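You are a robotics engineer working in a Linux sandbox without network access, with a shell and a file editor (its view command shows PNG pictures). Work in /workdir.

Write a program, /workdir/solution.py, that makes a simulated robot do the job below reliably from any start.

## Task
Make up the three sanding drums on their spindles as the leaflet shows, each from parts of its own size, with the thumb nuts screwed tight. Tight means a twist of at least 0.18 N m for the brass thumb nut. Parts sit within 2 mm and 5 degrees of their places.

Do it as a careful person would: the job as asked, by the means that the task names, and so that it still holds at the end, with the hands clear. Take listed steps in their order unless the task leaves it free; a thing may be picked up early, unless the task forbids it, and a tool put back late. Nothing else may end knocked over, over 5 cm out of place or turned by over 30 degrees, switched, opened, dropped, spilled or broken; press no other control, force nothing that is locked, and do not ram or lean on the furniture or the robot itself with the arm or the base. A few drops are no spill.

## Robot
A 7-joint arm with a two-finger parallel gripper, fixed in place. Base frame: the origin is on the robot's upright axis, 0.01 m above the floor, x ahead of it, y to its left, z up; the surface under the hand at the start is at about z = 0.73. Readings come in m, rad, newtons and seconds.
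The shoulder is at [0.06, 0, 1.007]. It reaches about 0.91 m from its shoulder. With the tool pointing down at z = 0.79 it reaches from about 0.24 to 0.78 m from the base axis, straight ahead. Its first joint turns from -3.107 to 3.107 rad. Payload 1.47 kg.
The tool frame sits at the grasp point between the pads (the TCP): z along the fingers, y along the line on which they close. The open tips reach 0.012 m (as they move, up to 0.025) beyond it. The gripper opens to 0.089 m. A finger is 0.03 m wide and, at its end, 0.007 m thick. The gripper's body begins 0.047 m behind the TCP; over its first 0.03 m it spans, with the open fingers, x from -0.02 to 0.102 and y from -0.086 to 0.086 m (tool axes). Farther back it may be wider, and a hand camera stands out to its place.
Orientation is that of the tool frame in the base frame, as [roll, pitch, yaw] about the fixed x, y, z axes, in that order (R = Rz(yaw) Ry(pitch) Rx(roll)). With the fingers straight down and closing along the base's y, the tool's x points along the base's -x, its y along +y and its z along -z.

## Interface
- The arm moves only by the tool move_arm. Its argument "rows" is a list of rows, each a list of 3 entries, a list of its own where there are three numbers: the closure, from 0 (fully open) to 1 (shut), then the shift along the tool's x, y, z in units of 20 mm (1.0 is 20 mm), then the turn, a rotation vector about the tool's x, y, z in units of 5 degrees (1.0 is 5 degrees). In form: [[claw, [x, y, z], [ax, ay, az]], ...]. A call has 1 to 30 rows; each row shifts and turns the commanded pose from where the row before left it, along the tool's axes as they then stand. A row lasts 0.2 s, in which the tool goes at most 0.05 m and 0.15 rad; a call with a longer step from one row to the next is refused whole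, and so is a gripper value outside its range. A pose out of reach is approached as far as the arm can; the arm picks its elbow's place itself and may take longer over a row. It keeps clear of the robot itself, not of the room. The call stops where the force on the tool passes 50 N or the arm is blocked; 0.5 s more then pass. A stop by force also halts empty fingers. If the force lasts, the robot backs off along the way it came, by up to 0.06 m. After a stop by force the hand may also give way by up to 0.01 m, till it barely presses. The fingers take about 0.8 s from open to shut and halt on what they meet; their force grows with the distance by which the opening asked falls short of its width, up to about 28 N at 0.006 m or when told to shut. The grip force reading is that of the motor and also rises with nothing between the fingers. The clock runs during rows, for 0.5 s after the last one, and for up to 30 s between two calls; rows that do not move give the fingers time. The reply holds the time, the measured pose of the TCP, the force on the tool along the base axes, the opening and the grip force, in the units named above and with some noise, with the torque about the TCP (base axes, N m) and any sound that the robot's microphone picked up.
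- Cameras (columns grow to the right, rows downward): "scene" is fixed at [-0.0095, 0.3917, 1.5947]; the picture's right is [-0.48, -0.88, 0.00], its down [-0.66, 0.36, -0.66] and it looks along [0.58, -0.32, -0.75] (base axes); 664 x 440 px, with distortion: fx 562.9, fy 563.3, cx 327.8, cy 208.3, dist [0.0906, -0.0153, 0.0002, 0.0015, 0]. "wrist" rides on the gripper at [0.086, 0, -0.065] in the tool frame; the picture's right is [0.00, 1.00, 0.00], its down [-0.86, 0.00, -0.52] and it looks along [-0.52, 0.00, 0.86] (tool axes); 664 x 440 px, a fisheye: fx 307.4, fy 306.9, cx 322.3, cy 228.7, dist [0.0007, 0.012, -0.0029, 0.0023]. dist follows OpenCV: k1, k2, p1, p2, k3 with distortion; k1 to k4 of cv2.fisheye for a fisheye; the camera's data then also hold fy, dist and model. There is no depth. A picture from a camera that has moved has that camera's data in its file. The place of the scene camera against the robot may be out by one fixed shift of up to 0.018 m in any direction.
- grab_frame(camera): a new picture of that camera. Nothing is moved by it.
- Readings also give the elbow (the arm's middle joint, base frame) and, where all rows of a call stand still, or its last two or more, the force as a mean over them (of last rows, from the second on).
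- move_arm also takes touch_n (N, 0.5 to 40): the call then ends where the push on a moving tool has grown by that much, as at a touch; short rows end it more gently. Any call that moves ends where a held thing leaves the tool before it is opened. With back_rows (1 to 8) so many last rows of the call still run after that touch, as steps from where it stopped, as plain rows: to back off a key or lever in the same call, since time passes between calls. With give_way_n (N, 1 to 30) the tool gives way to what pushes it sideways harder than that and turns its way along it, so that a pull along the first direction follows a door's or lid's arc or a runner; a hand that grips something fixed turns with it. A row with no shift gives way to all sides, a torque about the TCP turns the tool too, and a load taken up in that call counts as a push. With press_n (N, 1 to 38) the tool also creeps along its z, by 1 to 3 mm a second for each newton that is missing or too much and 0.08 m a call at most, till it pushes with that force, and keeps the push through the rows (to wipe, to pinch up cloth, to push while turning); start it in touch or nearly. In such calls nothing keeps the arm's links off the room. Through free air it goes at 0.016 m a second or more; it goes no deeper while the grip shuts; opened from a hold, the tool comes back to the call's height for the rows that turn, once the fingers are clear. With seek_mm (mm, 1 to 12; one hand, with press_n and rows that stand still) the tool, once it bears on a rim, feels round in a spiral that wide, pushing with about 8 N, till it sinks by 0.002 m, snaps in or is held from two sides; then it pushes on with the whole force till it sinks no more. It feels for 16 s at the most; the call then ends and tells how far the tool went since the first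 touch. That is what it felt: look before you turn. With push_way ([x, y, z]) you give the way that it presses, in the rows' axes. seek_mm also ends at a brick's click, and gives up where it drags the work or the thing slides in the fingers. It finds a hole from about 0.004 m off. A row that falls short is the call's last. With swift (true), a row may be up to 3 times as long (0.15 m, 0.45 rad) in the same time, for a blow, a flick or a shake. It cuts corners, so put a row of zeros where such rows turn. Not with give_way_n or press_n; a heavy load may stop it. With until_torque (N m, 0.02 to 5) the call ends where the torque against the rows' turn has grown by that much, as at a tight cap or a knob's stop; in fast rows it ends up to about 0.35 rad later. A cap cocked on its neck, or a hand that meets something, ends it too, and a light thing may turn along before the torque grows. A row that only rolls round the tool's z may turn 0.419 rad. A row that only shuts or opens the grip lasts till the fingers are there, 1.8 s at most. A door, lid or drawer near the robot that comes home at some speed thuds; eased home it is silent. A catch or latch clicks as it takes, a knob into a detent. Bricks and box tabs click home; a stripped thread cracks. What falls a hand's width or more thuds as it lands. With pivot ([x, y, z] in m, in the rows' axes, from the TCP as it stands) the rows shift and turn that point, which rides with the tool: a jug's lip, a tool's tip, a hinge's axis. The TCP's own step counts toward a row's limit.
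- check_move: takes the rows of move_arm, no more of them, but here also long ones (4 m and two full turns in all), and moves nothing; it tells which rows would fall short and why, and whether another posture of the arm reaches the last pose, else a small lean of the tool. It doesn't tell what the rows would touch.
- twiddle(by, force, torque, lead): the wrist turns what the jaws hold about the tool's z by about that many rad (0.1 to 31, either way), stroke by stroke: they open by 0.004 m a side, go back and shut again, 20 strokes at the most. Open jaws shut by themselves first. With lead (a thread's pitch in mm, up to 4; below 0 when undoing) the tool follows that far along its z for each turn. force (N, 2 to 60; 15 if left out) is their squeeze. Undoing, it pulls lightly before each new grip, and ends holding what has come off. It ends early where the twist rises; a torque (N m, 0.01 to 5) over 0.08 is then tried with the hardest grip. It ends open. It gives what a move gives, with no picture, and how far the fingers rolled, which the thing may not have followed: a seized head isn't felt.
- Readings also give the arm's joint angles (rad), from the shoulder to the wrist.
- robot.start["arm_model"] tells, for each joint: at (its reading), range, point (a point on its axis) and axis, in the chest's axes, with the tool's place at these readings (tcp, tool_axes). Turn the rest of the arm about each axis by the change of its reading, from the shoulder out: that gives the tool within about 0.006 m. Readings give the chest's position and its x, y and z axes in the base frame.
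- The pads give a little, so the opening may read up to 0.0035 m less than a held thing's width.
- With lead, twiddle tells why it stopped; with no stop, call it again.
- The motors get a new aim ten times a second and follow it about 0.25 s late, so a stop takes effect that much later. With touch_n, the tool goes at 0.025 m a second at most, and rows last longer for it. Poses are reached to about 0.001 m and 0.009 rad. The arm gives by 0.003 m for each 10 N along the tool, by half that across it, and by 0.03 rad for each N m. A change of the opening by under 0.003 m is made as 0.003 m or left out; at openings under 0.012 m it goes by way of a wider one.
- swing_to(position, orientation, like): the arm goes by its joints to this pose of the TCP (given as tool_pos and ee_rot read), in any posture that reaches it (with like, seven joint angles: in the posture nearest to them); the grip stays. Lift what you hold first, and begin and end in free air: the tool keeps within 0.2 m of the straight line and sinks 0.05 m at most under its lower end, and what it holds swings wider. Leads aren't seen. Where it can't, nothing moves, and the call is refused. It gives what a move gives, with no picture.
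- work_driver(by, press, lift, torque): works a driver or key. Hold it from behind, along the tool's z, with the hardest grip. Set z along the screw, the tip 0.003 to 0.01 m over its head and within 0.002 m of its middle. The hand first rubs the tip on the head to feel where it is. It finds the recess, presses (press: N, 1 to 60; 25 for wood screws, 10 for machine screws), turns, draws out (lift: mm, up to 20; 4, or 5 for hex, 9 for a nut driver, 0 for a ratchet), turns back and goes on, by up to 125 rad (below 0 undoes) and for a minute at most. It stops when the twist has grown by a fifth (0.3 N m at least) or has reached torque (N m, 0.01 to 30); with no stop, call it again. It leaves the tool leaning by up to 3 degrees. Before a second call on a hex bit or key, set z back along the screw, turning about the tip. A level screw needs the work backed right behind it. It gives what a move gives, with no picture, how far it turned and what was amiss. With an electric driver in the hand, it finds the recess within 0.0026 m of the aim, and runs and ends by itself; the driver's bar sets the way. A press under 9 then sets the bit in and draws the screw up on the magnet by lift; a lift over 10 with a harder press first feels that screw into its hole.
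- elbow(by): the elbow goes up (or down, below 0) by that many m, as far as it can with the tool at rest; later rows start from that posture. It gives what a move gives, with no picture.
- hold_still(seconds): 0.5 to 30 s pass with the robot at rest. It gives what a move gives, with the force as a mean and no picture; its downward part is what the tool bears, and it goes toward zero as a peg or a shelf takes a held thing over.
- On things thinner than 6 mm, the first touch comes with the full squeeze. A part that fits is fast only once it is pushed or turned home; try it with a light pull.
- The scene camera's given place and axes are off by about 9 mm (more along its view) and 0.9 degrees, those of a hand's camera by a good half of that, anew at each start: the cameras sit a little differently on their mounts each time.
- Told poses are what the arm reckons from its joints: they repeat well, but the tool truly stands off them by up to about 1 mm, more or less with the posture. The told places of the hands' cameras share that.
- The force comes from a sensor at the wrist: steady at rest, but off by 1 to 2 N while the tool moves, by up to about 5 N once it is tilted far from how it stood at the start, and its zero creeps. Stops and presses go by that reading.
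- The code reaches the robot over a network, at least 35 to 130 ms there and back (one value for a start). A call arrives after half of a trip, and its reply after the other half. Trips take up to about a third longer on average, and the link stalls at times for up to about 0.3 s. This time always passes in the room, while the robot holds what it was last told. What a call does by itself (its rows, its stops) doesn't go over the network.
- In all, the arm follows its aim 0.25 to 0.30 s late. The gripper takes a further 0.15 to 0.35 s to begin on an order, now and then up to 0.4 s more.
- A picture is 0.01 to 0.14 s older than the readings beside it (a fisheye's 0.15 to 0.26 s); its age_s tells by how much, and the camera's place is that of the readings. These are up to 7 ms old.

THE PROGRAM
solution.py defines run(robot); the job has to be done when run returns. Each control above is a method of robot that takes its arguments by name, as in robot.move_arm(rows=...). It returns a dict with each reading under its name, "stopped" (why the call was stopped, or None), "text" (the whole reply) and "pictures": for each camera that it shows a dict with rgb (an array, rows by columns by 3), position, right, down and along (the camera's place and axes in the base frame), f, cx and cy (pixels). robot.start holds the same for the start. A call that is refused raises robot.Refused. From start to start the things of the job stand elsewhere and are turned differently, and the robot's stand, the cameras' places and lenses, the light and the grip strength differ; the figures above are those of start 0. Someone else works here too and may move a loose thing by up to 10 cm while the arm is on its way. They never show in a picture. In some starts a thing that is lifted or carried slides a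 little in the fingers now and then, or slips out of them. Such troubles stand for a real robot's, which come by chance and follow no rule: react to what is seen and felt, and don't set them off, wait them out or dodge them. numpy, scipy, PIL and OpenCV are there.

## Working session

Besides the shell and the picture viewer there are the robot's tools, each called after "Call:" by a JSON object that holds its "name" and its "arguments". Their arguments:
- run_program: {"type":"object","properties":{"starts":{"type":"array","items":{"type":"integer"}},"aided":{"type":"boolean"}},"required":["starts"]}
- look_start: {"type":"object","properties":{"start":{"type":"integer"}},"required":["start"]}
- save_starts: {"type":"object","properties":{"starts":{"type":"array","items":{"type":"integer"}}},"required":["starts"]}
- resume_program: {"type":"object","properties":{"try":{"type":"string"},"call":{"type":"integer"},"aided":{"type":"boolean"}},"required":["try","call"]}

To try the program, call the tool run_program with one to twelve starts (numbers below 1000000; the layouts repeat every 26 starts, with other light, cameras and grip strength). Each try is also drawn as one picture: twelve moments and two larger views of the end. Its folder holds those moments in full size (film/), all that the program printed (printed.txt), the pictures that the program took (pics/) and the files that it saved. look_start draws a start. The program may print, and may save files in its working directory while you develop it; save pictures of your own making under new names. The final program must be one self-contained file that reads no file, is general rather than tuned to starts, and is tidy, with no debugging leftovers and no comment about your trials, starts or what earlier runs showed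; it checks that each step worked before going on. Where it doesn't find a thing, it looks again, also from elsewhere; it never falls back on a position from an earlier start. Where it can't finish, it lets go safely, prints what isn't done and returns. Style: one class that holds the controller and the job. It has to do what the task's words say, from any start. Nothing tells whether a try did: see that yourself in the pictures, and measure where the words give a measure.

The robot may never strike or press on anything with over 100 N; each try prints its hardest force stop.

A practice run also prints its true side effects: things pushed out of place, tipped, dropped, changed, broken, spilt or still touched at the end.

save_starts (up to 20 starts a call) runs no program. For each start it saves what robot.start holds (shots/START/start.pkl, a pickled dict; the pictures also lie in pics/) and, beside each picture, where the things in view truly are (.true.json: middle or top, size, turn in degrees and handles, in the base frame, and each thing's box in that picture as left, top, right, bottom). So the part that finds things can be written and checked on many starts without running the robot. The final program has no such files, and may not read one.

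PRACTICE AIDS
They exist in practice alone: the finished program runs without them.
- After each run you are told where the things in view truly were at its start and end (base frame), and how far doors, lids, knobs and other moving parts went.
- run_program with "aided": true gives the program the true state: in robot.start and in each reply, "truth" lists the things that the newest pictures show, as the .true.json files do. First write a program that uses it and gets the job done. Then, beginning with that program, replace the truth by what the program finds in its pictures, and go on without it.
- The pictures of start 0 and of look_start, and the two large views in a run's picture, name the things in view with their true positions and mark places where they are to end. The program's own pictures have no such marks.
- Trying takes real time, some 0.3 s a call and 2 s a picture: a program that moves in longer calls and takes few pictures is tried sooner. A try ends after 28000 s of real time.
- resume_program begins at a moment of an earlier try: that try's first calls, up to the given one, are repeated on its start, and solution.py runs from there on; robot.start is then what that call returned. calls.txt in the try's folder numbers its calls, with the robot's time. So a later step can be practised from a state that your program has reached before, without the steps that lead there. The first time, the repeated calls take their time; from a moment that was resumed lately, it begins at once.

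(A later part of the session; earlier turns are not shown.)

View /workdir/runs/003_start1/pics/000_scene.png

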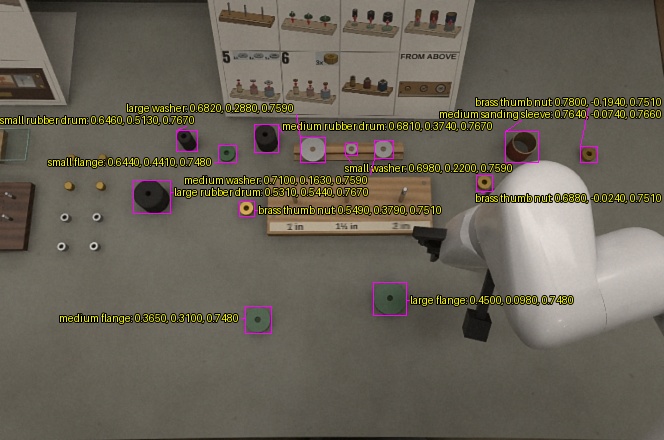

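```bash
cd /workdir; python3 -c "
import json,pickle,numpy as np
from scipy.spatial.transform import Rotation as Rot
np.set_printoptions(precision=4,suppress=True,linewidth=200)
names=set()
for i in range(26):
    d=pickle.load(open(f'shots/{i}/start.pkl','rb'))
    for c in ('scene','wrist'):
        for t in json.load(open(f'shots/{i}/pics/000_{c}.true.json'))['things']:
            if t['name'] not in names: print(i,t)
            names.add(t['name'])
for i in range(26):
    d=pickle.load(open(f'shots/{i}/start.pkl','rb'))
    w=d['pictures']['wrist']; R=Rot.from_euler('xyz',d['ee_rot']).as_matrix()
    s=d['pictures']['scene']
    print(i,R.T@(w['position']-d['tool_pos']),R.T@w['along'],R.T@w['right'],w['f'],w['fy'],w['cx'],w['cy'],w['dist'],s['position'],s['f'],d['joint angles'])
"

```

```text
0 {'name': 'small flange', 'centre': [0.445, 0.053, 0.735], 'size': [0.031, 0.03, 0.009], 'yaw': 80.0, 'tilt': 0, 'foot_top_z': [0.73, 0.739], 'box': [356, 283, 374, 300]}
0 {'name': 'small rubber drum', 'centre': [0.445, -0.002, 0.753], 'size': [0.025, 0.025, 0.046], 'yaw': 58.0, 'tilt': 0, 'foot_top_z': [0.73, 0.776], 'box': [384, 260, 400, 285]}
0 {'name': 'small sanding sleeve', 'centre': [0.671, -0.255, 0.753], 'size': [0.03, 0.03, 0.045], 'yaw': -175.0, 'tilt': 0, 'foot_top_z': [0.73, 0.775], 'box': [421, 137, 437, 162]}
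0 {'name': 'small washer', 'centre': [0.716, 0.02, 0.746], 'size': [0.021, 0.02, 0.003], 'yaw': -81.0, 'tilt': 0, 'foot_top_z': [0.744, 0.747], 'box': [303, 182, 314, 190]}
0 {'name': 'medium flange', 'centre': [0.632, 0.252, 0.735], 'size': [0.044, 0.042, 0.009], 'yaw': -137.0, 'tilt': 0, 'foot_top_z': [0.73, 0.739], 'box': [208, 253, 233, 274]}
0 {'name': 'medium rubber drum', 'centre': [0.76, 0.389, 0.753], 'size': [0.038, 0.038, 0.046], 'yaw': -112.0, 'tilt': 0, 'foot_top_z': [0.73, 0.776], 'box': [111, 225, 138, 256]}
0 {'name': 'medium sanding sleeve', 'centre': [0.65, -0.353, 0.753], 'size': [0.042, 0.042, 0.045], 'yaw': 12.0, 'tilt': 0, 'foot_top_z': [0.73, 0.775], 'box': [460, 125, 483, 154]}
0 {'name': 'medium washer', 'centre': [0.727, -0.052, 0.746], 'size': [0.034, 0.032, 0.003], 'yaw': -78.0, 'tilt': 0, 'foot_top_z': [0.744, 0.747], 'box': [328, 164, 344, 176]}
0 {'name': 'large flange', 'centre': [0.508, 0.211, 0.735], 'size': [0.057, 0.054, 0.009], 'yaw': 65.0, 'tilt': 0, 'foot_top_z': [0.73, 0.739], 'box': [253, 288, 286, 319]}
0 {'name': 'large rubber drum', 'centre': [0.489, 0.343, 0.753], 'size': [0.051, 0.051, 0.046], 'yaw': -56.0, 'tilt': 0, 'foot_top_z': [0.73, 0.776], 'box': [182, 321, 219, 362]}
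0 {'name': 'large sanding sleeve', 'centre': [0.489, -0.317, 0.753], 'size': [0.055, 0.055, 0.045], 'yaw': 1.0, 'tilt': 0, 'foot_top_z': [0.73, 0.775], 'box': [493, 175, 527, 210]}
0 {'name': 'large washer', 'centre': [0.705, 0.09, 0.746], 'size': [0.047, 0.044, 0.003], 'yaw': -81.0, 'tilt': 0, 'foot_top_z': [0.744, 0.747], 'box': [269, 192, 292, 211]}
0 {'name': 'brass thumb nut', 'centre': [0.662, -0.198, 0.738], 'size': [0.026, 0.026, 0.015], 'yaw': -167.0, 'tilt': 0, 'foot_top_z': [0.73, 0.745], 'box': [404, 160, 415, 172]}
6 {'name': 'steel spacer', 'centre': [0.505, 0.429, 0.755], 'size': [0.014, 0.014, 0.014], 'yaw': -90.0, 'tilt': 0, 'foot_top_z': [0.748, 0.762], 'box': [45, 221, 57, 231]}
0 [ 0.0871 -0.0002 -0.0655] [-0.5156 -0.0019  0.8569] [0.0001 1.     0.0024] 307.4 306.9 322.3 228.7 [ 0.0007  0.012  -0.0029  0.0023] [-0.0095  0.3917  1.5947] 562.9 [-0.702, -0.236, 0.143, 2.066, 0.035, 1.309, 2.571]
1 [ 0.0868 -0.0001 -0.0655] [-0.5184  0.0001  0.8552] [0.001  1.     0.0005] 307.4 306.9 322.3 228.7 [ 0.0007  0.012  -0.0029  0.0023] [0.3213 0.1584 1.7984] 606.4 [1.553, -0.637, -1.168, 1.99, -0.585, 1.457, -2.597]
2 [ 0.0868 -0.     -0.0653] [-0.5164 -0.0023  0.8563] [-0.0017  1.      0.0017] 307.4 306.9 322.3 228.7 [ 0.0007  0.012  -0.0029  0.0023] [ 0.3661 -0.117   1.7482] 580.7 [-0.935, -0.454, -0.026, 2.124, -0.012, 1.471, 2.185]
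3 [ 0.0869 -0.0001 -0.0656] [-0.5181 -0.0006  0.8554] [-0.0002  1.      0.0007] 307.4 306.9 322.3 228.7 [ 0.0007  0.012  -0.0029  0.0023] [ 0.358  -0.3241  1.7775] 606.4 [-1.475, -0.819, 0.897, 1.969, 0.618, 1.728, 2.487]
4 [ 0.0873 -0.0005 -0.0655] [-0.5169 -0.0002  0.8561] [-0.0009  1.     -0.0004] 307.4 306.9 322.3 228.7 [ 0.0007  0.012  -0.0029  0.0023] [ 0.2826 -0.2422  1.8099] 464.2 [0.789, -0.188, -0.003, 1.808, -0.002, 1.522, -2.356]
5 [ 0.0867 -0.0005 -0.0656] [-0.5154  0.0011  0.8569] [ 0.0011  1.     -0.0007] 307.4 306.9 322.3 228.7 [ 0.0007  0.012  -0.0029  0.0023] [ 0.0322 -0.2456  2.0844] 606.4 [-0.696, -0.279, 0.447, 2.138, 0.126, 1.258, 2.838]
6 [ 0.0868 -0.0002 -0.0656] [-0.5178 -0.0005  0.8555] [-0.0009  1.      0.0001] 307.4 306.9 322.3 228.7 [ 0.0007  0.012  -0.0029  0.0023] [ 0.3104 -0.0246  1.8307] 606.4 [1.669, -0.443, -1.061, 1.995, -0.389, 1.388, -2.416]
7 [ 0.0867  0.     -0.0654] [-0.518  -0.0007  0.8554] [-0.0006  1.      0.0005] 307.4 306.9 322.3 228.7 [ 0.0007  0.012  -0.0029  0.0023] [ 0.236  -0.2339  1.81  ] 595.1 [1.335, -0.944, -0.705, 2.075, -0.572, 1.829, -2.435]
8 [ 0.0868 -0.     -0.0656] [-0.5171  0.0012  0.856 ] [0.0023 1.     0.    ] 307.4 306.9 322.3 228.7 [ 0.0007  0.012  -0.0029  0.0023] [ 0.3796 -0.6471  1.4338] 501.6 [0.602, 0.012, 0.012, 1.623, 0.0, 1.506, -2.525]
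9 [ 0.0866 -0.0003 -0.066 ] [-0.5151  0.0014  0.8571] [ 0.0018  1.     -0.0006] 307.4 306.9 322.3 228.7 [ 0.0007  0.012  -0.0029  0.0023] [0.3833 0.0056 1.8543] 498.3 [1.155, -0.253, -0.609, 2.089, -0.154, 1.264, -2.534]
10 [ 0.0869 -0.0003 -0.0655] [-0.5154  0.0028  0.857 ] [ 0.0022  1.     -0.0019] 307.4 306.9 322.3 228.7 [ 0.0007  0.012  -0.0029  0.0023] [ 0.3305 -0.0203  1.7503] 574.3 [0.817, -0.178, 0.038, 1.787, 0.007, 1.531, -2.286]
11 [ 0.087  -0.0002 -0.0658] [-0.5158  0.0007  0.8567] [ 0.      1.     -0.0009] 307.4 306.9 322.3 228.7 [ 0.0007  0.012  -0.0029  0.0023] [0.3391 0.3252 1.7349] 490.7 [1.391, -0.913, -0.771, 1.962, -0.616, 1.868, -2.491]
12 [ 0.0872 -0.0003 -0.065 ] [-0.5176 -0.001   0.8556] [-0.0015  1.      0.0003] 307.4 306.9 322.3 228.7 [ 0.0007  0.012  -0.0029  0.0023] [-0.0545 -0.6818  1.5553] 535.3 [1.593, -0.801, -0.965, 1.798, -0.653, 1.815, -2.517]
13 [ 0.0867 -0.0002 -0.0657] [-0.5165  0.0005  0.8563] [-0.      1.     -0.0005] 307.4 306.9 322.3 228.7 [ 0.0007  0.012  -0.0029  0.0023] [0.2899 0.0004 1.8264] 504.0 [0.873, -0.075, 0.021, 1.712, 0.002, 1.506, -2.248]
14 [ 0.0867 -0.0005 -0.0657] [-0.5171  0.0016  0.856 ] [ 0.0021  1.     -0.0006] 307.4 306.9 322.3 228.7 [ 0.0007  0.012  -0.0029  0.0023] [0.3309 0.2602 1.782 ] 560.5 [-0.728, -0.115, 0.293, 1.848, 0.033, 1.405, 2.698]
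15 [ 0.087  -0.0002 -0.0659] [-0.5166 -0.0007  0.8563] [-0.0015  1.     -0.0001] 307.4 306.9 322.3 228.7 [ 0.0007  0.012  -0.0029  0.0023] [ 0.297  -0.0704  1.7653] 574.6 [-0.857, -0.522, -0.019, 2.286, -0.01, 1.377, 2.271]
16 [ 0.0865 -0.0003 -0.0654] [-0.5177  0.0001  0.8555] [-0.0001  1.     -0.0001] 307.4 306.9 322.3 228.7 [ 0.0007  0.012  -0.0029  0.0023] [ 0.2726 -0.1839  1.7616] 589.0 [1.461, -0.504, -0.764, 1.88, -0.342, 1.637, -2.402]
17 [ 0.087   0.0001 -0.0657] [-0.5157 -0.0014  0.8568] [-0.0002  1.      0.0016] 307.4 306.9 322.3 228.7 [ 0.0007  0.012  -0.0029  0.0023] [0.2812 0.1746 1.8095] 487.7 [-0.873, -0.209, 0.438, 1.955, 0.091, 1.377, 2.683]
18 [ 0.0868 -0.0002 -0.0656] [-0.5173  0.0003  0.8558] [ 0.0003  1.     -0.0001] 307.4 306.9 322.3 228.7 [ 0.0007  0.012  -0.0029  0.0023] [ 0.145  -0.2591  2.1129] 606.4 [1.433, -0.78, -0.829, 2.049, -0.548, 1.667, -2.426]
19 [ 0.087   0.0001 -0.0657] [-0.5165 -0.0005  0.8562] [-0.0012  1.     -0.0003] 307.4 306.9 322.3 228.7 [ 0.0007  0.012  -0.0029  0.0023] [0.3672 0.0366 1.7679] 606.4 [1.197, -0.653, -0.623, 2.164, -0.363, 1.532, -2.45]
20 [ 0.0872 -0.0003 -0.0654] [-0.5179  0.0006  0.8554] [ 0.0004  1.     -0.0005] 307.4 306.9 322.3 228.7 [ 0.0007  0.012  -0.0029  0.0023] [ 0.0298 -0.3202  1.7681] 537.5 [-0.539, -0.421, -0.086, 2.026, -0.037, 1.538, 2.522]
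21 [ 0.0867 -0.0002 -0.0658] [-0.5164  0.001   0.8563] [ 0.0013  1.     -0.0005] 307.4 306.9 322.3 228.7 [ 0.0007  0.012  -0.0029  0.0023] [0.4841 0.3066 1.7026] 417.2 [1.168, -0.859, -0.764, 1.972, -0.571, 1.819, -2.69]
22 [ 0.0866 -0.0002 -0.0655] [-0.5165  0.0003  0.8563] [-0.0004  1.     -0.0006] 307.4 306.9 322.3 228.7 [ 0.0007  0.012  -0.0029  0.0023] [ 0.2947 -0.0092  1.831 ] 479.6 [-0.581, -0.033, 0.003, 1.637, 0.0, 1.538, 2.564]
23 [ 0.0869 -0.0003 -0.0653] [-0.5175  0.0003  0.8556] [-0.0016  1.     -0.0013] 307.4 306.9 322.3 228.7 [ 0.0007  0.012  -0.0029  0.0023] [0.2149 0.1484 1.8168] 569.1 [-0.344, -0.072, -0.386, 1.778, -0.026, 1.429, 2.416]
24 [ 0.0868 -0.0001 -0.0655] [-0.5161  0.0027  0.8565] [ 0.002  1.    -0.002] 307.4 306.9 322.3 228.7 [ 0.0007  0.012  -0.0029  0.0023] [ 0.2532 -0.286   1.8767] 482.3 [-0.859, -0.225, -0.009, 2.107, -0.003, 1.26, 2.274]
25 [ 0.0868 -0.0002 -0.0656] [-0.5165  0.0017  0.8563] [ 0.0007  1.     -0.0014] 307.4 306.9 322.3 228.7 [ 0.0007  0.012  -0.0029  0.0023] [ 0.113  -0.3299  2.1126] 606.4 [1.126, -0.859, -0.771, 2.063, -0.564, 1.742, -2.69]
```

```bash
cd /workdir; mkdir -p dev; cat > dev/base.py <<'EOF'
import numpy as np, pickle, cv2
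from scipy.spatial.transform import Rotation as Rot
np.set_printoptions(precision=4,suppress=True,linewidth=200)
DOWN=np.diag([-1.,1.,-1.])
def Rz(a): return Rot.from_rotvec([0,0,a]).as_matrix()
def Ry(a): return Rot.from_rotvec([0,a,0]).as_matrix()
def att(yaw,tilt=0): return Rz(yaw)@Ry(-tilt)@DOWN
def tip(w): return 0.012+np.sqrt(0.055**2-(0.035465-(0.0889-w)/2)**2)-0.042039
class B:
    def __init__(s,robot):
        s.r=robot; s.claw=0.; s.take(robot.start); s.n=0; s.log=[]
        s.cp,s.cR=s.p.copy(),s.R.copy()
    def take(s,o):
        s.o=o; s.p=np.array(o['tool_pos']); s.R=Rot.from_euler('xyz',o['ee_rot']).as_matrix(); return o
    def rows(s,p,R,step=0.04,turn=0.13):
        rv=Rot.from_matrix(s.cR.T@R).as_rotvec(); d=np.array(p)-s.cp
        n=int(max(1,np.ceil(np.linalg.norm(d)/step),np.ceil(np.linalg.norm(rv)/turn)))
        out=[]
        for i in range(n):
            Ri=s.cR@Rot.from_rotvec(rv*i/n).as_matrix()
            out.append([s.claw,(Ri.T@d/n/0.02).tolist(),(np.degrees(rv/n)/5).tolist()])
        return out
    def go(s,p,R=None,step=0.04,**k):
        R=s.cR if R is None else R
        s.cp,s.cR=s.p.copy(),s.R.copy()
        rows=s.rows(p,R,step)
        for i in range(0,len(rows),30):
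            o=s.take(s.r.move_arm(rows=rows[i:i+30],**k))
            if o['stopped']: break
        print('go',np.array(p),'err',(s.p-p)*1000,Rot.from_matrix(s.R@R.T).as_rotvec(),'F',o['force'],o['stopped'],list(o.get('pictures',{})))
        s.cR=R
        return o
    def grip(s,c,n=1):
        s.claw=c
        o=s.take(s.r.move_arm(rows=[[c,[0,0,0],[0,0,0]]]*n))
        print('grip',c,o['opening'],o['gripper_force'],s.p,o['force'],o['t'])
        return o
    def pic(s,tag='',cam='wrist'):
        o=s.r.grab_frame(camera=cam); s.n+=1
        s.log.append((tag,o)); pickle.dump(s.log,open('log.pkl','wb'))
        return o
EOF
cat dev/base.py - > solution.py <<'EOF'
def run(robot):
    b=B(robot)
    print(robot.start.keys())
    o=b.go([0.45,0.0,0.95],att(0)); print(o['text']); print(o.keys())
    o=b.pic('a'); print(o['text'],o.keys())
    o=b.pic('a2')
    b.go([0.45,0.0,0.95],att(0))
    b.go([0.45,0.0,0.95],att(0))
    for c in (0.1,0.2,0.3,0.4,0.5,0.6,0.7,0.8,0.9,1.0,0.5,0): b.grip(c)
    b.go([0.508,0.211,0.80]); b.pic('lf')
    b.go([0.508,0.211,0.76]); b.pic('lf2')
    b.go([0.508,0.211,0.86])
    b.go([0.62,0.0,0.86]); b.pic('sp')
    b.go([0.62,0.0,0.86],att(np.pi/2)); b.pic('sp90'); b.pic('s','scene')
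    b.go([0.62,0.0,0.86],att(0))
    b.go([0.522,-0.134,0.86])
    b.go([0.522,-0.134,0.765]); b.pic('nut')
    b.go([0.522,-0.134,0.86])
    b.go([0.489,-0.317,0.86])
    b.go([0.489,-0.317,0.80]); b.pic('sleeve')
    b.go([0.445,-0.002,0.81]); b.pic('drum')
    b.go([0.40,-0.12,0.80])
    for c in (0,0.3,0.6,1.0):
        b.grip(c)
        b.go([0.40,-0.12,0.765])
        o=b.go([0.40,-0.12,0.735],step=0.001,touch_n=3); print(o['text'])
        b.grip(c,3)
        b.go([0.40,-0.12,0.78])
    b.pic('closed')
    b.go([0.45,-0.12,0.9])
    b.cp,b.cR=b.p.copy(),b.R.copy()
    o=robot.check_move(rows=b.rows([0.85,-0.12,0.8],att(0),step=1,turn=3)); print(o)
    o=robot.check_move(rows=b.rows([0.85,-0.12,0.8],att(0,0.6),step=1,turn=3)); print(o)
EOF
```

```text
(no output)
```

Call:
{"name": "run_program", "arguments": {"starts": [0], "aided": true}}

```text
start 0: the program ran to its end; ended at 80 s after 62 calls; force stops 0; side effects: none; picture: runs/004_start0/film.png
truly, at the start (base frame, m): small flange middle [0.445, 0.053, 0.735], turned 80.0 degrees; small rubber drum middle [0.445, -0.002, 0.753], turned 58.0 degrees; small sanding sleeve middle [0.671, -0.255, 0.753], turned -175.0 degrees; small washer middle [0.716, 0.02, 0.746], turned -81.0 degrees; medium flange middle [0.632, 0.252, 0.735], turned -137.0 degrees; medium rubber drum middle [0.76, 0.389, 0.753], turned -112.0 degrees; medium sanding sleeve middle [0.65, -0.353, 0.753], turned 12.0 degrees; medium washer middle [0.727, -0.052, 0.746], turned -78.0 degrees; large flange middle [0.508, 0.211, 0.735], turned 65.0 degrees; large rubber drum middle [0.489, 0.343, 0.753], turned -56.0 degrees; large sanding sleeve middle [0.489, -0.317, 0.753], turned 1.0 degrees; large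 washer middle [0.705, 0.09, 0.746], turned -81.0 degrees; brass thumb nut middle [0.662, -0.198, 0.738], turned -167.0 degrees; brass thumb nut middle [0.431, -0.259, 0.738], turned -136.0 degrees; brass thumb nut middle [0.522, -0.134, 0.738], turned -25.0 degrees
truly, at the end (base frame, m): small flange middle [0.445, 0.053, 0.735], turned 80.0 degrees; small rubber drum middle [0.445, -0.002, 0.753], turned 58.0 degrees; small sanding sleeve middle [0.671, -0.255, 0.753], turned -175.0 degrees; small washer middle [0.716, 0.02, 0.746], turned -81.0 degrees; medium flange middle [0.632, 0.252, 0.735], turned -137.0 degrees; medium rubber drum middle [0.76, 0.389, 0.753], turned -112.0 degrees; medium sanding sleeve middle [0.65, -0.353, 0.753], turned 12.0 degrees; medium washer middle [0.727, -0.052, 0.746], turned -78.0 degrees; large flange middle [0.508, 0.211, 0.735], turned 65.0 degrees; large rubber drum middle [0.489, 0.343, 0.753], turned -56.0 degrees; large sanding sleeve middle [0.489, -0.317, 0.753], turned 1.0 degrees; large washer middle [0.705, 0.09, 0.746], turned -81.0 degrees; brass thumb nut middle [0.662, -0.198, 0.738], turned -167.0 degrees; brass thumb nut middle [0.431, -0.259, 0.738], turned -136.0 degrees; brass thumb nut middle [0.522, -0.134, 0.738], turned -25.0 degrees; sanding drum leaflet middle [0.876, -0.034, 0.863], turned -82.0 degrees
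45]}, {'name': 'sanding drum leaflet', 'centre': [0.876, -0.034, 0.863], 'size': [0.42, 0.193, 0.265], 'yaw': -82.0, 'tilt': 0, 'foot_top_z': [0.73, 0.996]}], 'pictures': {}}
{'stopped': None, 'text': 'every row is in reach', 'every row is in reach': '', 'truth': [{'name': 'small flange', 'centre': [0.445, 0.053, 0.735], 'size': [0.031, 0.03, 0.009], 'yaw': 80.0, 'tilt': 0, 'foot_top_z': [0.73, 0.739]}, {'name': 'small rubber drum', 'centre': [0.445, -0.002, 0.753], 'size': [0.025, 0.025, 0.046], 'yaw': 58.0, 'tilt': 0, 'foot_top_z': [0.73, 0.776]}, {'name': 'small sanding sleeve', 'centre': [0.671, -0.255, 0.753], 'size': [0.03, 0.03, 0.045], 'yaw': -175.0, 'tilt': 0, 'foot_top_z': [0.73, 0.775]}, {'name': 'small washer', 'centre': [0.716, 0.02, 0.746], 'size': [0.021, 0.02, 0.003], 'yaw': -81.0, 'tilt': 0, 'foot_top_z': [0.744, 0.747]}, {'name': 'medium flange', 'centre': [0.632, 0.252, 0.735], 'size': [0.044, 0.042, 0.009], 'yaw': -137.0, 'tilt': 0, 'foot_top_z': [0.73, 0.739]}, {'name': 'medium rubber drum', 'centre': [0.76, 0.389, 0.753], 'size': [0.038, 0.038, 0.046], 'yaw': -112.0, 'tilt': 0, 'foot_top_z': [0.73, 0.776]}, {'name': 'medium sanding sleeve', 'centre': [0.65, -0.353, 0.753], 'size': [0.042, 0.042, 0.045], 'yaw': 12.0, 'tilt': 0, 'foot_top_z': [0.73, 0.775]}, {'name': 'medium washer', 'centre': [0.727, -0.052, 0.746], 'size': [0.034, 0.032, 0.003], 'yaw': -78.0, 'tilt': 0, 'foot_top_z': [0.744, 0.747]}, {'name': 'large flange', 'centre': [0.508, 0.211, 0.735], 'size': [0.057, 0.054, 0.009], 'yaw': 65.0, 'tilt': 0, 'foot_top_z': [0.73, 0.739]}, {'name': 'large rubber drum', 'centre': [0.489, 0.343, 0.753], 'size': [0.051, 0.051, 0.046], 'yaw': -56.0, 'tilt': 0, 'foot_top_z': [0.73, 0.776]}, {'name': 'large sanding sleeve', 'centre': [0.489, -0.317, 0.753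], 'size': [0.055, 0.055, 0.045], 'yaw': 1.0, 'tilt': 0, 'foot_top_z': [0.73, 0.775]}, {'name': 'large washer', 'centre': [0.705, 0.09, 0.746], 'size': [0.047, 0.044, 0.003], 'yaw': -81.0, 'tilt': 0, 'foot_top_z': [0.744, 0.747]}, {'name': 'brass thumb nut', 'centre': [0.662, -0.198, 0.738], 'size': [0.026, 0.026, 0.015], 'yaw': -167.0, 'tilt': 0, 'foot_top_z': [0.73, 0.745]}, {'name': 'brass thumb nut', 'centre': [0.431, -0.259, 0.738], 'size': [0.026, 0.026, 0.015], 'yaw': -136.0, 'tilt': 0, 'foot_top_z': [0.73, 0.745]}, {'name': 'sanding drum leaflet', 'centre': [0.876, -0.034, 0.863], 'size': [0.42, 0.193, 0.265], 'yaw': -82.0, 'tilt': 0, 'foot_top_z': [0.73, 0.996]}], 'pictures': {}}
```

```bash
cd /workdir; ls runs/004_start0 runs/004_start0/pics; cut -c1-330 runs/004_start0/printed.txt | grep -v '^chest\|^elbow'; head -5 runs/004_start0/calls.txt | cut -c1-200
```

```text
runs/004_start0:
calls.txt
film
film.png
log.pkl
pics
printed.txt
solution.py

runs/004_start0/pics:
000_scene.json
000_scene.png
000_wrist.json
000_wrist.png
002_wrist.json
002_wrist.png
003_wrist.json
003_wrist.png
023_wrist.json
023_wrist.png
025_wrist.json
025_wrist.png
029_wrist.json
029_wrist.png
032_wrist.json
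032_wrist.png
033_scene.json
033_scene.png
038_wrist.json
038_wrist.png
042_wrist.json
042_wrist.png
045_wrist.json
045_wrist.png
071_wrist.json
071_wrist.png
dict_keys(['stopped', 'text', 't', 'tool_pos', 'ee_rot', 'force', 'moment', 'opening', 'gripper_force', 'joint angles', 'elbow', 'chest position', 'chest axes', 'truth', 'pictures', 'arm_model'])
go [0.45 0.   0.95] err [-0.6  0.   0. ] [ 0.0004 -0.     -0.0016] F [0.1, 0.0, 0.2] None []
t: 2.6
tool_pos: [0.4494, 0.0, 0.95]
ee_rot: [-3.142, 0.0, 3.14]
force: [0.1, 0.0, 0.2]
moment: [0.0, 0.01, -0.01]
opening: 0.0888
gripper_force: 0.0
joint angles: [-0.494, -0.278, 0.463, 2.349, 0.143, 1.047, 3.025]
joints allow a turn about the tool's z of: [0.0, -6.283]
dict_keys(['stopped', 'text', 't', 'tool_pos', 'ee_rot', 'force', 'moment', 'opening', 'gripper_force', 'joint angles', 'elbow', "joints allow a turn about the tool's z of", 'chest position', 'chest axes', 'truth', 'pictures'])
taken dict_keys(['stopped', 'text', 'taken', 'truth', 'pictures'])
go [0.45 0.   0.95] err [ 0.1 -0.4  0.3] [0.0004 0.     0.0006] F [0.1, 0.1, 0.0] None []
go [0.45 0.   0.95] err [0.1 1.2 0.2] [0.0004 0.     0.0006] F [0.5, 0.0, -0.3] None []
grip 0.1 0.0799 0.1 [0.45   0.0012 0.9502] [0.4, 0.0, -0.2] 6.3
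grip 0.2 0.0708 0.1 [0.45   0.0012 0.9502] [0.3, 0.2, 0.0] 8.0
grip 0.3 0.062 0.0 [0.4501 0.0012 0.9502] [0.6, 0.2, -0.1] 9.1
grip 0.4 0.0528 0.1 [0.45   0.0012 0.9502] [0.6, 0.0, -0.1] 10.3
grip 0.5 0.044 0.1 [0.4501 0.0012 0.9502] [0.5, -0.1, -0.1] 11.6
grip 0.6 0.036 0.1 [0.45   0.0012 0.9502] [0.5, 0.0, -0.2] 12.8
grip 0.7 0.0267 0.1 [0.4501 0.0012 0.9502] [0.6, 0.0, -0.3] 14.2
grip 0.8 0.0181 0.1 [0.4501 0.0012 0.9502] [0.6, -0.1, -0.1] 15.3
grip 0.9 0.008 0.1 [0.45   0.0012 0.9502] [0.5, -0.1, -0.2] 16.7
grip 1.0 0.0 22.2 [0.45   0.0012 0.9502] [0.5, -0.1, -0.3] 18.3
grip 0.5 0.0444 0.1 [0.45   0.0012 0.9502] [0.6, 0.0, -0.2] 19.9
grip 0 0.0888 0.0 [0.45   0.0012 0.9502] [0.5, 0.0, -0.2] 21.3
go [0.508 0.211 0.8  ] err [-0.6 -0.6 -0.1] [0.0016 0.     0.0006] F [0.1, 0.1, -0.1] None []
go [0.508 0.211 0.76 ] err [-0.1  0.8 -0.5] [0.0016 0.     0.0006] F [0.5, 0.3, 0.1] None []
go [0.508 0.211 0.86 ] err [ 0.2 -0.1  0. ] [-0.0056 -0.002  -0.0006] F [0.4, 0.1, 0.1] None []
go [0.62 0.   0.86] err [ 0.7  1.1 -0.3] [0.0036 0.005  0.0036] F [0.5, 0.6, 0.3] None []
go [0.62 0.   0.86] err [-0.5  0.  -0.2] [-0.003   0.0036  0.0038] F [0.2, 0.4, 0.5] None []
go [0.62 0.   0.86] err [-0.1 -0.5 -0.1] [-0.0036 -0.004  -0.0046] F [0.8, 0.0, 0.3] None []
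go [ 0.522 -0.134  0.86 ] err [-0.3  0.2 -1.4] [0.0056 0.     0.0006] F [0.8, 0.2, 0.3] None []
go [ 0.522 -0.134  0.765] err [-0.3 -0.4  0.3] [-0.0006  0.     -0.0036] F [0.4, 0.1, 0.4] None []
go [ 0.522 -0.134  0.86 ] err [-0.3  0.1  0.6] [-0.0006 -0.002  -0.0016] F [0.6, 0.3, 0.6] None []
go [ 0.489 -0.317  0.86 ] err [ 2.   0.6 -0.2] [0.0016 0.     0.0016] F [0.2, 0.3, 0.4] None []
go [ 0.489 -0.317  0.8  ] err [-0.7 -0.9  0.3] [-0.0016 -0.001   0.0016] F [-0.2, 0.1, 0.0] None []
go [ 0.445 -0.002  0.81 ] err [-0.9 -0.2 -0.3] [-0.0036 -0.002  -0.0016] F [0.1, 0.1, -0.2] None []
go [ 0.4  -0.12  0.8 ] err [0.1 0.1 0.2] [0.0046 0.     0.0036] F [0.2, 0.4, 0.0] None []
grip 0 0.0888 0.1 [ 0.4005 -0.1194  0.8003] [0.3, 0.4, -0.1] 47.1
go [ 0.4   -0.12   0.765] err [-0.6 -0.2  0. ] [0.0036 0.002  0.0036] F [0.5, -0.1, 0.5] None []
go [ 0.4   -0.12   0.735] err [ 0.3 -0.3  8. ] [ 0.0016 -0.     -0.0056] F [0.1, 0.2, 0.9] stopped in row 25: the force on the tool changed by as much as was asked; the commanded pose now lies on the row's line, as far along as the tool got []
t: 53.4
tool_pos: [0.4003, -0.1203, 0.743]
ee_rot: [3.14, 0.0, 3.136]
force: [0.1, 0.2, 0.9]
moment: [-0.07, 0.05, -0.02]
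opening: 0.0888
gripper_force: 0.1
joint angles: [-2.136, -0.576, 1.932, 2.559, 1.038, 0.634, 2.066]
joints allow a turn about the tool's z of: [1.047, -5.76]
stopped in row 25: the force on the tool changed by as much as was asked; the commanded pose now lies on the row's line, as far along as the tool got
grip 0 0.0888 0.4 [ 0.4003 -0.1203  0.743 ] [0.4, 0.1, 0.9] 54.6
go [ 0.4  -0.12  0.78] err [0.2 0.6 0.1] [-0.0076  0.002   0.0036] F [0.3, 0.2, 0.3] None []
grip 0.3 0.0616 0.1 [ 0.4003 -0.1194  0.7801] [0.1, 0.1, 0.1] 56.6
go [ 0.4   -0.12   0.765] err [-0.1 -0.6 -0.4] [ 0.0006 -0.002  -0.0056] F [0.1, 0.3, 0.3] None []
go [ 0.4   -0.12   0.735] err [-0.6 -0.5 16.2] [ 0.0006 -0.002  -0.0056] F [-0.3, 0.6, 1.8] stopped in row 15: the force on the tool changed by as much as was asked; the commanded pose now lies on the row's line, as far along as the tool got []
t: 61.0
tool_pos: [0.3994, -0.1205, 0.7512]
ee_rot: [3.141, 0.002, 3.136]
force: [-0.3, 0.6, 1.8]
moment: [-0.03, 0.07, 0.02]
opening: 0.062
gripper_force: 0.2
joint angles: [-2.093, -0.557, 1.881, 2.569, 1.0, 0.641, 2.091]
joints allow a turn about the tool's z of: [1.047, -5.76]
stopped in row 15: the force on the tool changed by as much as was asked; the commanded pose now lies on the row's line, as far along as the tool got
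grip 0.3 0.062 0.1 [ 0.3994 -0.1205  0.7512] [-0.1, 0.6, 1.7] 62.3
go [ 0.4  -0.12  0.78] err [ 0.1 -0.4  0.1] [0.0016 0.     0.0036] F [0.2, -0.1, 0.0] None []
grip 0.6 0.0356 0.0 [ 0.4004 -0.1202  0.7801] [0.4, -0.3, 0.5] 64.5
go [ 0.4   -0.12   0.765] err [-0.6  0.   0.5] [0.0036 0.002  0.0036] F [0.3, 0.2, 0.5] None []
go [ 0.4   -0.12   0.735] err [-0.3 -0.4 20.2] [0.0016 0.     0.0036] F [0.4, 0.1, 0.5] stopped in row 12: the force on the tool changed by as much as was asked; the commanded pose now lies on the row's line, as far along as the tool got []
t: 68.2
tool_pos: [0.3997, -0.1204, 0.7552]
ee_rot: [3.14, 0.0, -3.138]
force: [0.4, 0.1, 0.5]
moment: [-0.02, 0.07, 0.0]
opening: 0.0356
gripper_force: 0.1
joint angles: [-2.077, -0.55, 1.859, 2.569, 0.981, 0.649, 2.094]
joints allow a turn about the tool's z of: [1.047, -5.76]
stopped in row 12: the force on the tool changed by as much as was asked; the commanded pose now lies on the row's line, as far along as the tool got
grip 0.6 0.0356 0.1 [ 0.3998 -0.1203  0.7552] [0.2, -0.1, 0.4] 69.4
go [ 0.4  -0.12  0.78] err [-0.2  1.1 -0.2] [-0.0056  0.003  -0.0046] F [0.2, -0.1, -0.2] None []
grip 1.0 0.0 23.1 [ 0.3996 -0.1197  0.7797] [0.4, 0.0, 0.2] 71.6
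go [ 0.4   -0.12   0.765] err [ 0.1  0.9 -0.1] [0.0036 0.     0.0036] F [0.3, 0.0, 0.6] None []
go [ 0.4   -0.12   0.735] err [ 0.  -0.4 20. ] [0.0016 0.     0.0036] F [0.1, 0.4, 1.0] stopped in row 13: the force on the tool changed by as much as was asked; the commanded pose now lies on the row's line, as far along as the tool got []
t: 75.5
tool_pos: [0.4, -0.1204, 0.755]
ee_rot: [3.14, 0.0, -3.138]
force: [0.1, 0.4, 1.0]
moment: [-0.05, 0.03, 0.0]
opening: 0.0
gripper_force: 22.7
joint angles: [-2.08, -0.55, 1.862, 2.569, 0.981, 0.649, 2.094]
joints allow a turn about the tool's z of: [1.047, -5.76]
stopped in row 13: the force on the tool changed by as much as was asked; the commanded pose now lies on the row's line, as far along as the tool got
grip 1.0 0.0 23.2 [ 0.4007 -0.1199  0.7549] [0.4, 0.1, 0.4] 76.8
go [ 0.4  -0.12  0.78] err [-0.4  0.4  0. ] [ 0.0036 -0.002  -0.0046] F [0.1, -0.2, -0.1] None []
go [ 0.45 -0.12  0.9 ] err [ 0.   0.4 -0.6] [-0.0076  0.002  -0.0056] F [0.2, 0.0, 0.1] None []
{'stopped': None, 'text': 'would fall short: row 1 (row 1: joint 1 at its end (1 is at the shoulder); short by 0.083 m and 0.0 rad; no clear posture reaches the last pose from here)', 'would fall short': 'row 1 (row 1: joint 1 at its end (1 is at the shoulder); short by 0.083 m and 0.0 rad; no clear posture reaches the last pose
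{'stopped': None, 'text': 'every row is in reach', 'every row is in reach': '', 'truth': [{'name': 'small flange', 'centre': [0.445, 0.053, 0.735], 'size': [0.031, 0.03, 0.009], 'yaw': 80.0, 'tilt': 0, 'foot_top_z': [0.73, 0.739]}, {'name': 'small rubber drum', 'centre': [0.445, -0.002, 0.753], 'size': [0.025, 0.025, 0.046], 'ya
1 2.6 s move_arm
2 2.6 s grab_frame
3 2.7 s grab_frame
4 4.3 s move_arm
5 5.2 s move_arm
```

```bash
cd /workdir; cat > dev/mont.py <<'EOF'
import sys,cv2,numpy as np
def mont(ims,cols,out,scale=1):
    ims=list(ims)
    while len(ims)%cols: ims.append(np.zeros_like(ims[0]))
    m=np.vstack([np.hstack(ims[i:i+cols]) for i in range(0,len(ims),cols)])
    if scale!=1: m=cv2.resize(m,None,fx=scale,fy=scale,interpolation=cv2.INTER_AREA if scale<1 else cv2.INTER_CUBIC)
    cv2.imwrite(out,m)
if __name__=='__main__':
    ims=[]
    for f in sys.argv[3:]:
        im=cv2.imread(f); cv2.putText(im,f.split('/')[-1][:4],(5,20),0,0.6,(0,255,255),1); ims.append(im)
    mont(ims,int(sys.argv[1]),'/workdir/v/a.png',float(sys.argv[2]))
EOF
cd runs/004_start0/pics; python3 /workdir/dev/mont.py 3 1 023_wrist.png 025_wrist.png 029_wrist.png 032_wrist.png 033_scene.png 038_wrist.png 042_wrist.png 045_wrist.png 071_wrist.png
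```

```text
(no output)
```

View /workdir/v/a.png

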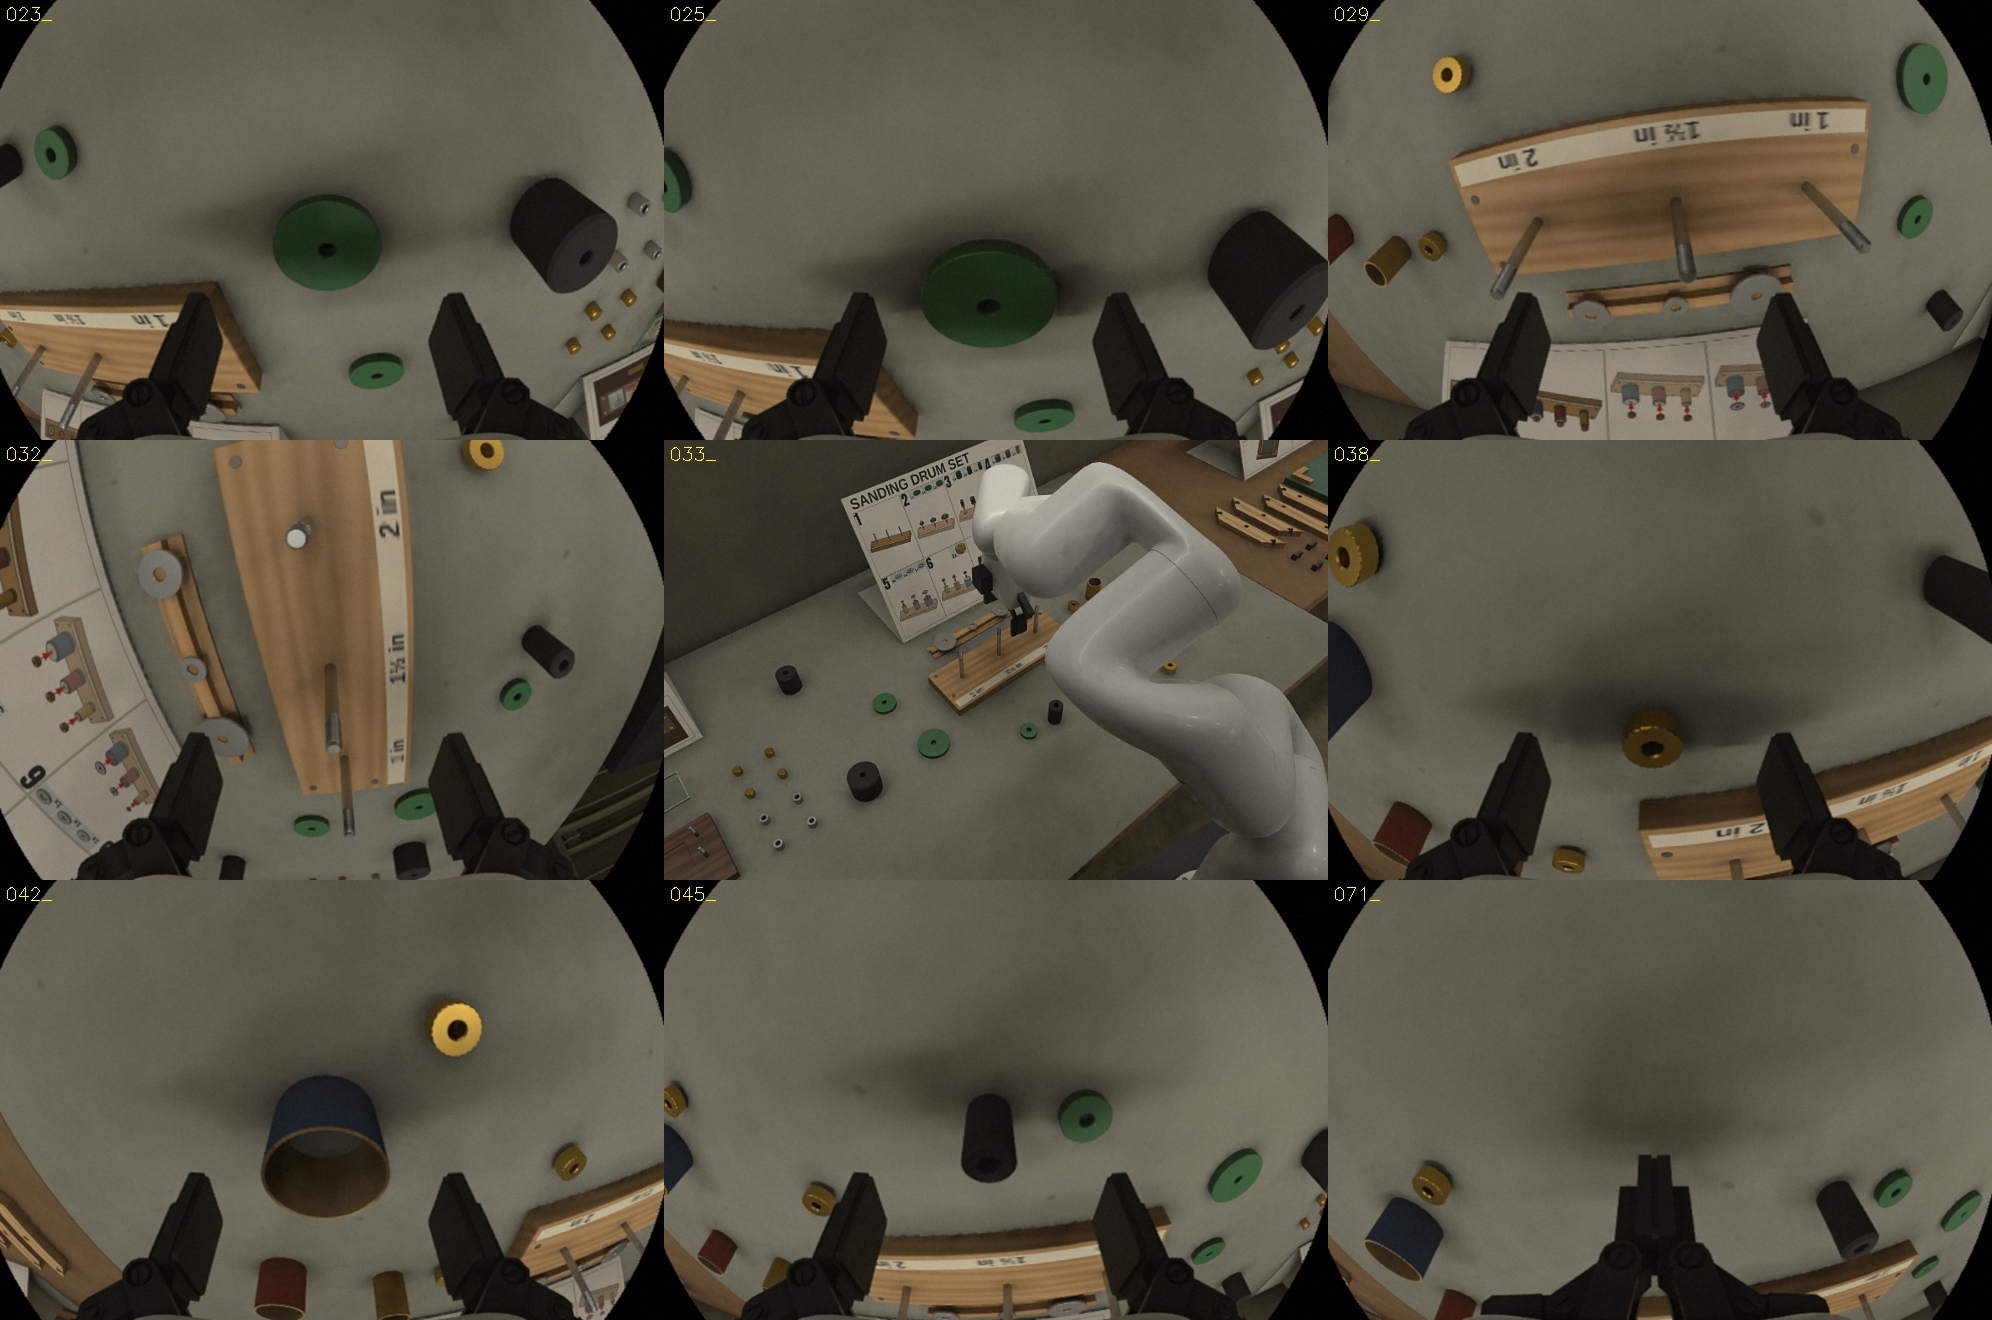

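```bash
cd /workdir; cat dev/base.py - > solution.py <<'EOF'
def run(robot):
    b=B(robot)
    b.go([0.55,-0.05,0.95],att(0.7))
    print(b.o['joint angles'])
    b.go([0.62,0.0,0.87],att(0.8))
    print(b.o['joint angles'])
    p0=b.p.copy(); tot=np.zeros(3)
    for d in [(0,0,0),(0.3,0,0),(0.3,0,0),(0.3,0,0),(0.3,0,0),(-0.3,0,0),(-0.3,0,0),(-0.3,0,0),(-0.3,0,0),(0,0.3,0),(0,0.3,0),(0,0.3,0),(0,0.3,0),(0,-0.3,0),(0,-0.3,0),(0,-0.3,0),(0,-0.3,0),(0,0,0),(0,0,-1),(0,0,-1),(0,0,-1),(0,0,-3),(0,0,-3),(0,0,3),(0,0,3),(0,0,3),(3,0,0),(-3,0,0),(0,3,0),(0,-3,0)]:
        d=np.array(d,float); tot+=d
        o=b.take(robot.move_arm(rows=[[0,(b.cR.T@d/20).tolist(),[0,0,0]]]))
        print(tot,(b.p-p0)*1000,(b.p-p0)*1000-tot,Rot.from_matrix(b.R@b.cR.T).as_rotvec()*1000,o['joint angles'])
        b.pic('step')
    for a in (0.3,0.8,1.3,1.8,2.3,2.8,3.3,3.8,4.3,4.8,5.3,5.8):
        b.go([0.56,0.0,0.90],att(a)); print(b.o['joint angles']); b.pic('roll')
    for a in (4.5,3.14): b.go([0.50,0.0,1.0],att(a))
    b.pic('far')
    b.go([0.45,0.2,1.05],att(3.14+0.5)); b.pic('far'); b.pic('s','scene')
    b.go([0.5,0.1,1.1],Rz(1.05)@Ry(-1.3)@Rz(np.pi)@DOWN); b.pic('s','scene'); print(b.p,b.R)
    b.go([0.5,0.1,1.1],Rz(1.05)@Ry(-1.57)@Rz(np.pi+0.85)@DOWN); b.pic('s','scene'); print(b.p,b.R)
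    b.go([0.5,0.1,1.1],Rz(1.05)@Ry(-1.57)@Rz(np.pi+0.85-1.57)@DOWN); b.pic('s','scene'); print(b.p,b.R)
EOF
sed -i "s/s.log.append((tag,o))/s.log.append((tag,o,s.o))/" solution.py dev/base.py
```

```text
(no output)
```

Call:
{"name": "run_program", "arguments": {"starts": [0]}}

```text
start 0: the program ran to its end; ended at 68 s after 98 calls; force stops 0; side effects: none; picture: runs/005_start0/film.png
truly, at the start (base frame, m): small flange middle [0.445, 0.053, 0.735], turned 80.0 degrees; small rubber drum middle [0.445, -0.002, 0.753], turned 58.0 degrees; small sanding sleeve middle [0.671, -0.255, 0.753], turned -175.0 degrees; small washer middle [0.716, 0.02, 0.746], turned -81.0 degrees; medium flange middle [0.632, 0.252, 0.735], turned -137.0 degrees; medium rubber drum middle [0.76, 0.389, 0.753], turned -112.0 degrees; medium sanding sleeve middle [0.65, -0.353, 0.753], turned 12.0 degrees; medium washer middle [0.727, -0.052, 0.746], turned -78.0 degrees; large flange middle [0.508, 0.211, 0.735], turned 65.0 degrees; large rubber drum middle [0.489, 0.343, 0.753], turned -56.0 degrees; large sanding sleeve middle [0.489, -0.317, 0.753], turned 1.0 degrees; large washer middle [0.705, 0.09, 0.746], turned -81.0 degrees; brass thumb nut middle [0.662, -0.198, 0.738], turned -167.0 degrees; brass thumb nut middle [0.431, -0.259, 0.738], turned -136.0 degrees; brass thumb nut middle [0.522, -0.134, 0.738], turned -25.0 degrees
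truly, at the end (base frame, m): small flange middle [0.445, 0.053, 0.735], turned 80.0 degrees; small rubber drum middle [0.445, -0.002, 0.753], turned 58.0 degrees; small sanding sleeve middle [0.671, -0.255, 0.753], turned -175.0 degrees; small washer middle [0.716, 0.02, 0.746], turned -81.0 degrees; medium flange middle [0.632, 0.252, 0.735], turned -137.0 degrees; medium rubber drum middle [0.76, 0.389, 0.753], turned -112.0 degrees; medium sanding sleeve middle [0.65, -0.353, 0.753], turned 12.0 degrees; medium washer middle [0.727, -0.052, 0.746], turned -78.0 degrees; large flange middle [0.508, 0.211, 0.735], turned 65.0 degrees; large rubber drum middle [0.489, 0.343, 0.753], turned -56.0 degrees; large sanding sleeve middle [0.489, -0.317, 0.753], turned 1.0 degrees; large washer middle [0.705, 0.09, 0.746], turned -81.0 degrees; brass thumb nut middle [0.662, -0.198, 0.738], turned -167.0 degrees; brass thumb nut middle [0.431, -0.259, 0.738], turned -136.0 degrees; brass thumb nut middle [0.522, -0.134, 0.738], turned -25.0 degrees
ne []
[-0.291, 0.176, 0.304, 2.033, -0.059, 0.941, 2.883]
go [0.56 0.   0.9 ] err [ 0.6  0.5 -0.3] [0.0039 0.004  0.0076] F [0.4, 0.2, 0.1] None []
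[-0.319, 0.187, 0.335, 2.023, -0.072, 0.948, 2.384]
go [0.56 0.   0.9 ] err [0.2 0.2 0.2] [-0.0047  0.0019 -0.0014] F [0.3, 0.4, -0.1] None []
[-0.422, 0.192, 0.445, 2.028, -0.108, 0.944, 1.923]
go [0.56 0.   0.9 ] err [ 0.2 -1.1 -0.5] [-0.0035 -0.0025 -0.0054] F [0.3, 0.1, -0.1] None []
[-0.456, 0.192, 0.476, 2.033, -0.113, 0.937, 1.426]
go [0.56 0.   0.9 ] err [0.1 0.1 0.7] [ 0.0024 -0.0027  0.0036] F [0.5, 0.0, 0.4] None []
[-0.49, 0.194, 0.513, 2.03, -0.113, 0.942, 0.92]
go [0.56 0.   0.9 ] err [-0.2  0.3 -0.8] [ 0.0034 -0.0012 -0.0024] F [0.2, 0.1, 0.5] None []
[-0.524, 0.199, 0.55, 2.033, -0.126, 0.941, 0.435]
go [0.56 0.   0.9 ] err [0.2 0.4 0.3] [-0.0009  0.0019  0.0036] F [0.4, 0.4, -0.2] None []
[-0.559, 0.206, 0.588, 2.026, -0.141, 0.948, -0.059]
go [0.56 0.   0.9 ] err [-0.7 -0.2  0.2] [-0.0025  0.0006  0.0026] F [0.4, 0.1, 0.1] None []
[-0.654, 0.218, 0.689, 2.03, -0.173, 0.949, -0.536]
go [0.56 0.   0.9 ] err [ 1.1 -0.5  0.1] [-0.0025 -0.0007 -0.0024] F [0.6, 0.0, 0.2] None []
[-0.696, 0.23, 0.737, 2.025, -0.194, 0.951, -1.016]
go [0.56 0.   0.9 ] err [-0.4  0.   0.4] [ 0.005  -0.0002 -0.0024] F [0.3, 0.5, 0.3] None []
[-0.749, 0.239, 0.791, 2.026, -0.201, 0.956, -1.511]
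go [0.56 0.   0.9 ] err [-0.6  0.4 -1. ] [0.003  0.0027 0.0026] F [0.1, 0.4, -0.2] None []
[-0.845, 0.269, 0.899, 2.026, -0.251, 0.962, -1.977]
go [0.56 0.   0.9 ] err [0.9 0.  0.7] [-0.0032  0.0017 -0.0014] F [0.0, 0.0, 0.4] None []
[-0.899, 0.295, 0.965, 2.016, -0.297, 0.977, -2.443]
go [0.5 0.  1. ] err [-1.3 -0.6 -0.1] [-0.0003 -0.0016 -0.0024] F [0.2, 0.2, -0.1] None []
go [0.5 0.  1. ] err [ 0.7  1.  -0.5] [0.0016 0.     0.0036] F [0.3, 0.0, 0.4] None []
go [0.45 0.2  1.05] err [-0.4  0.4 -0.8] [-0.0017 -0.0044 -0.0024] F [0.1, 0.1, 0.3] None []
go [0.5 0.1 1.1] err [0.3 0.1 0.5] [-0.0009  0.0025  0.0034] F [-0.5, 0.1, -2.1] None []
[0.5003 0.1001 1.1005] [[ 0.1348  0.8691  0.476 ]
 [ 0.2333 -0.4947  0.8372]
 [ 0.963  -0.0018 -0.2694]]
go [0.5 0.1 1.1] err [ 0.5 -1.  -1.2] [ 0.0033 -0.0016 -0.0013] F [-0.8, -0.2, -1.5] None []
[0.5005 0.099  1.0988] [[-0.652   0.5711  0.4987]
 [ 0.373  -0.3311  0.8668]
 [ 0.6601  0.7511  0.0029]]
go [0.5 0.1 1.1] err [-0.6  0.2  0.7] [-0.0009  0.0037  0.0019] F [-0.1, -0.1, -1.5] None []
[0.4994 0.1002 1.1007] [[ 0.5757  0.6501  0.4959]
 [-0.3258 -0.3739  0.8684]
 [ 0.75   -0.6615 -0.0034]]
```

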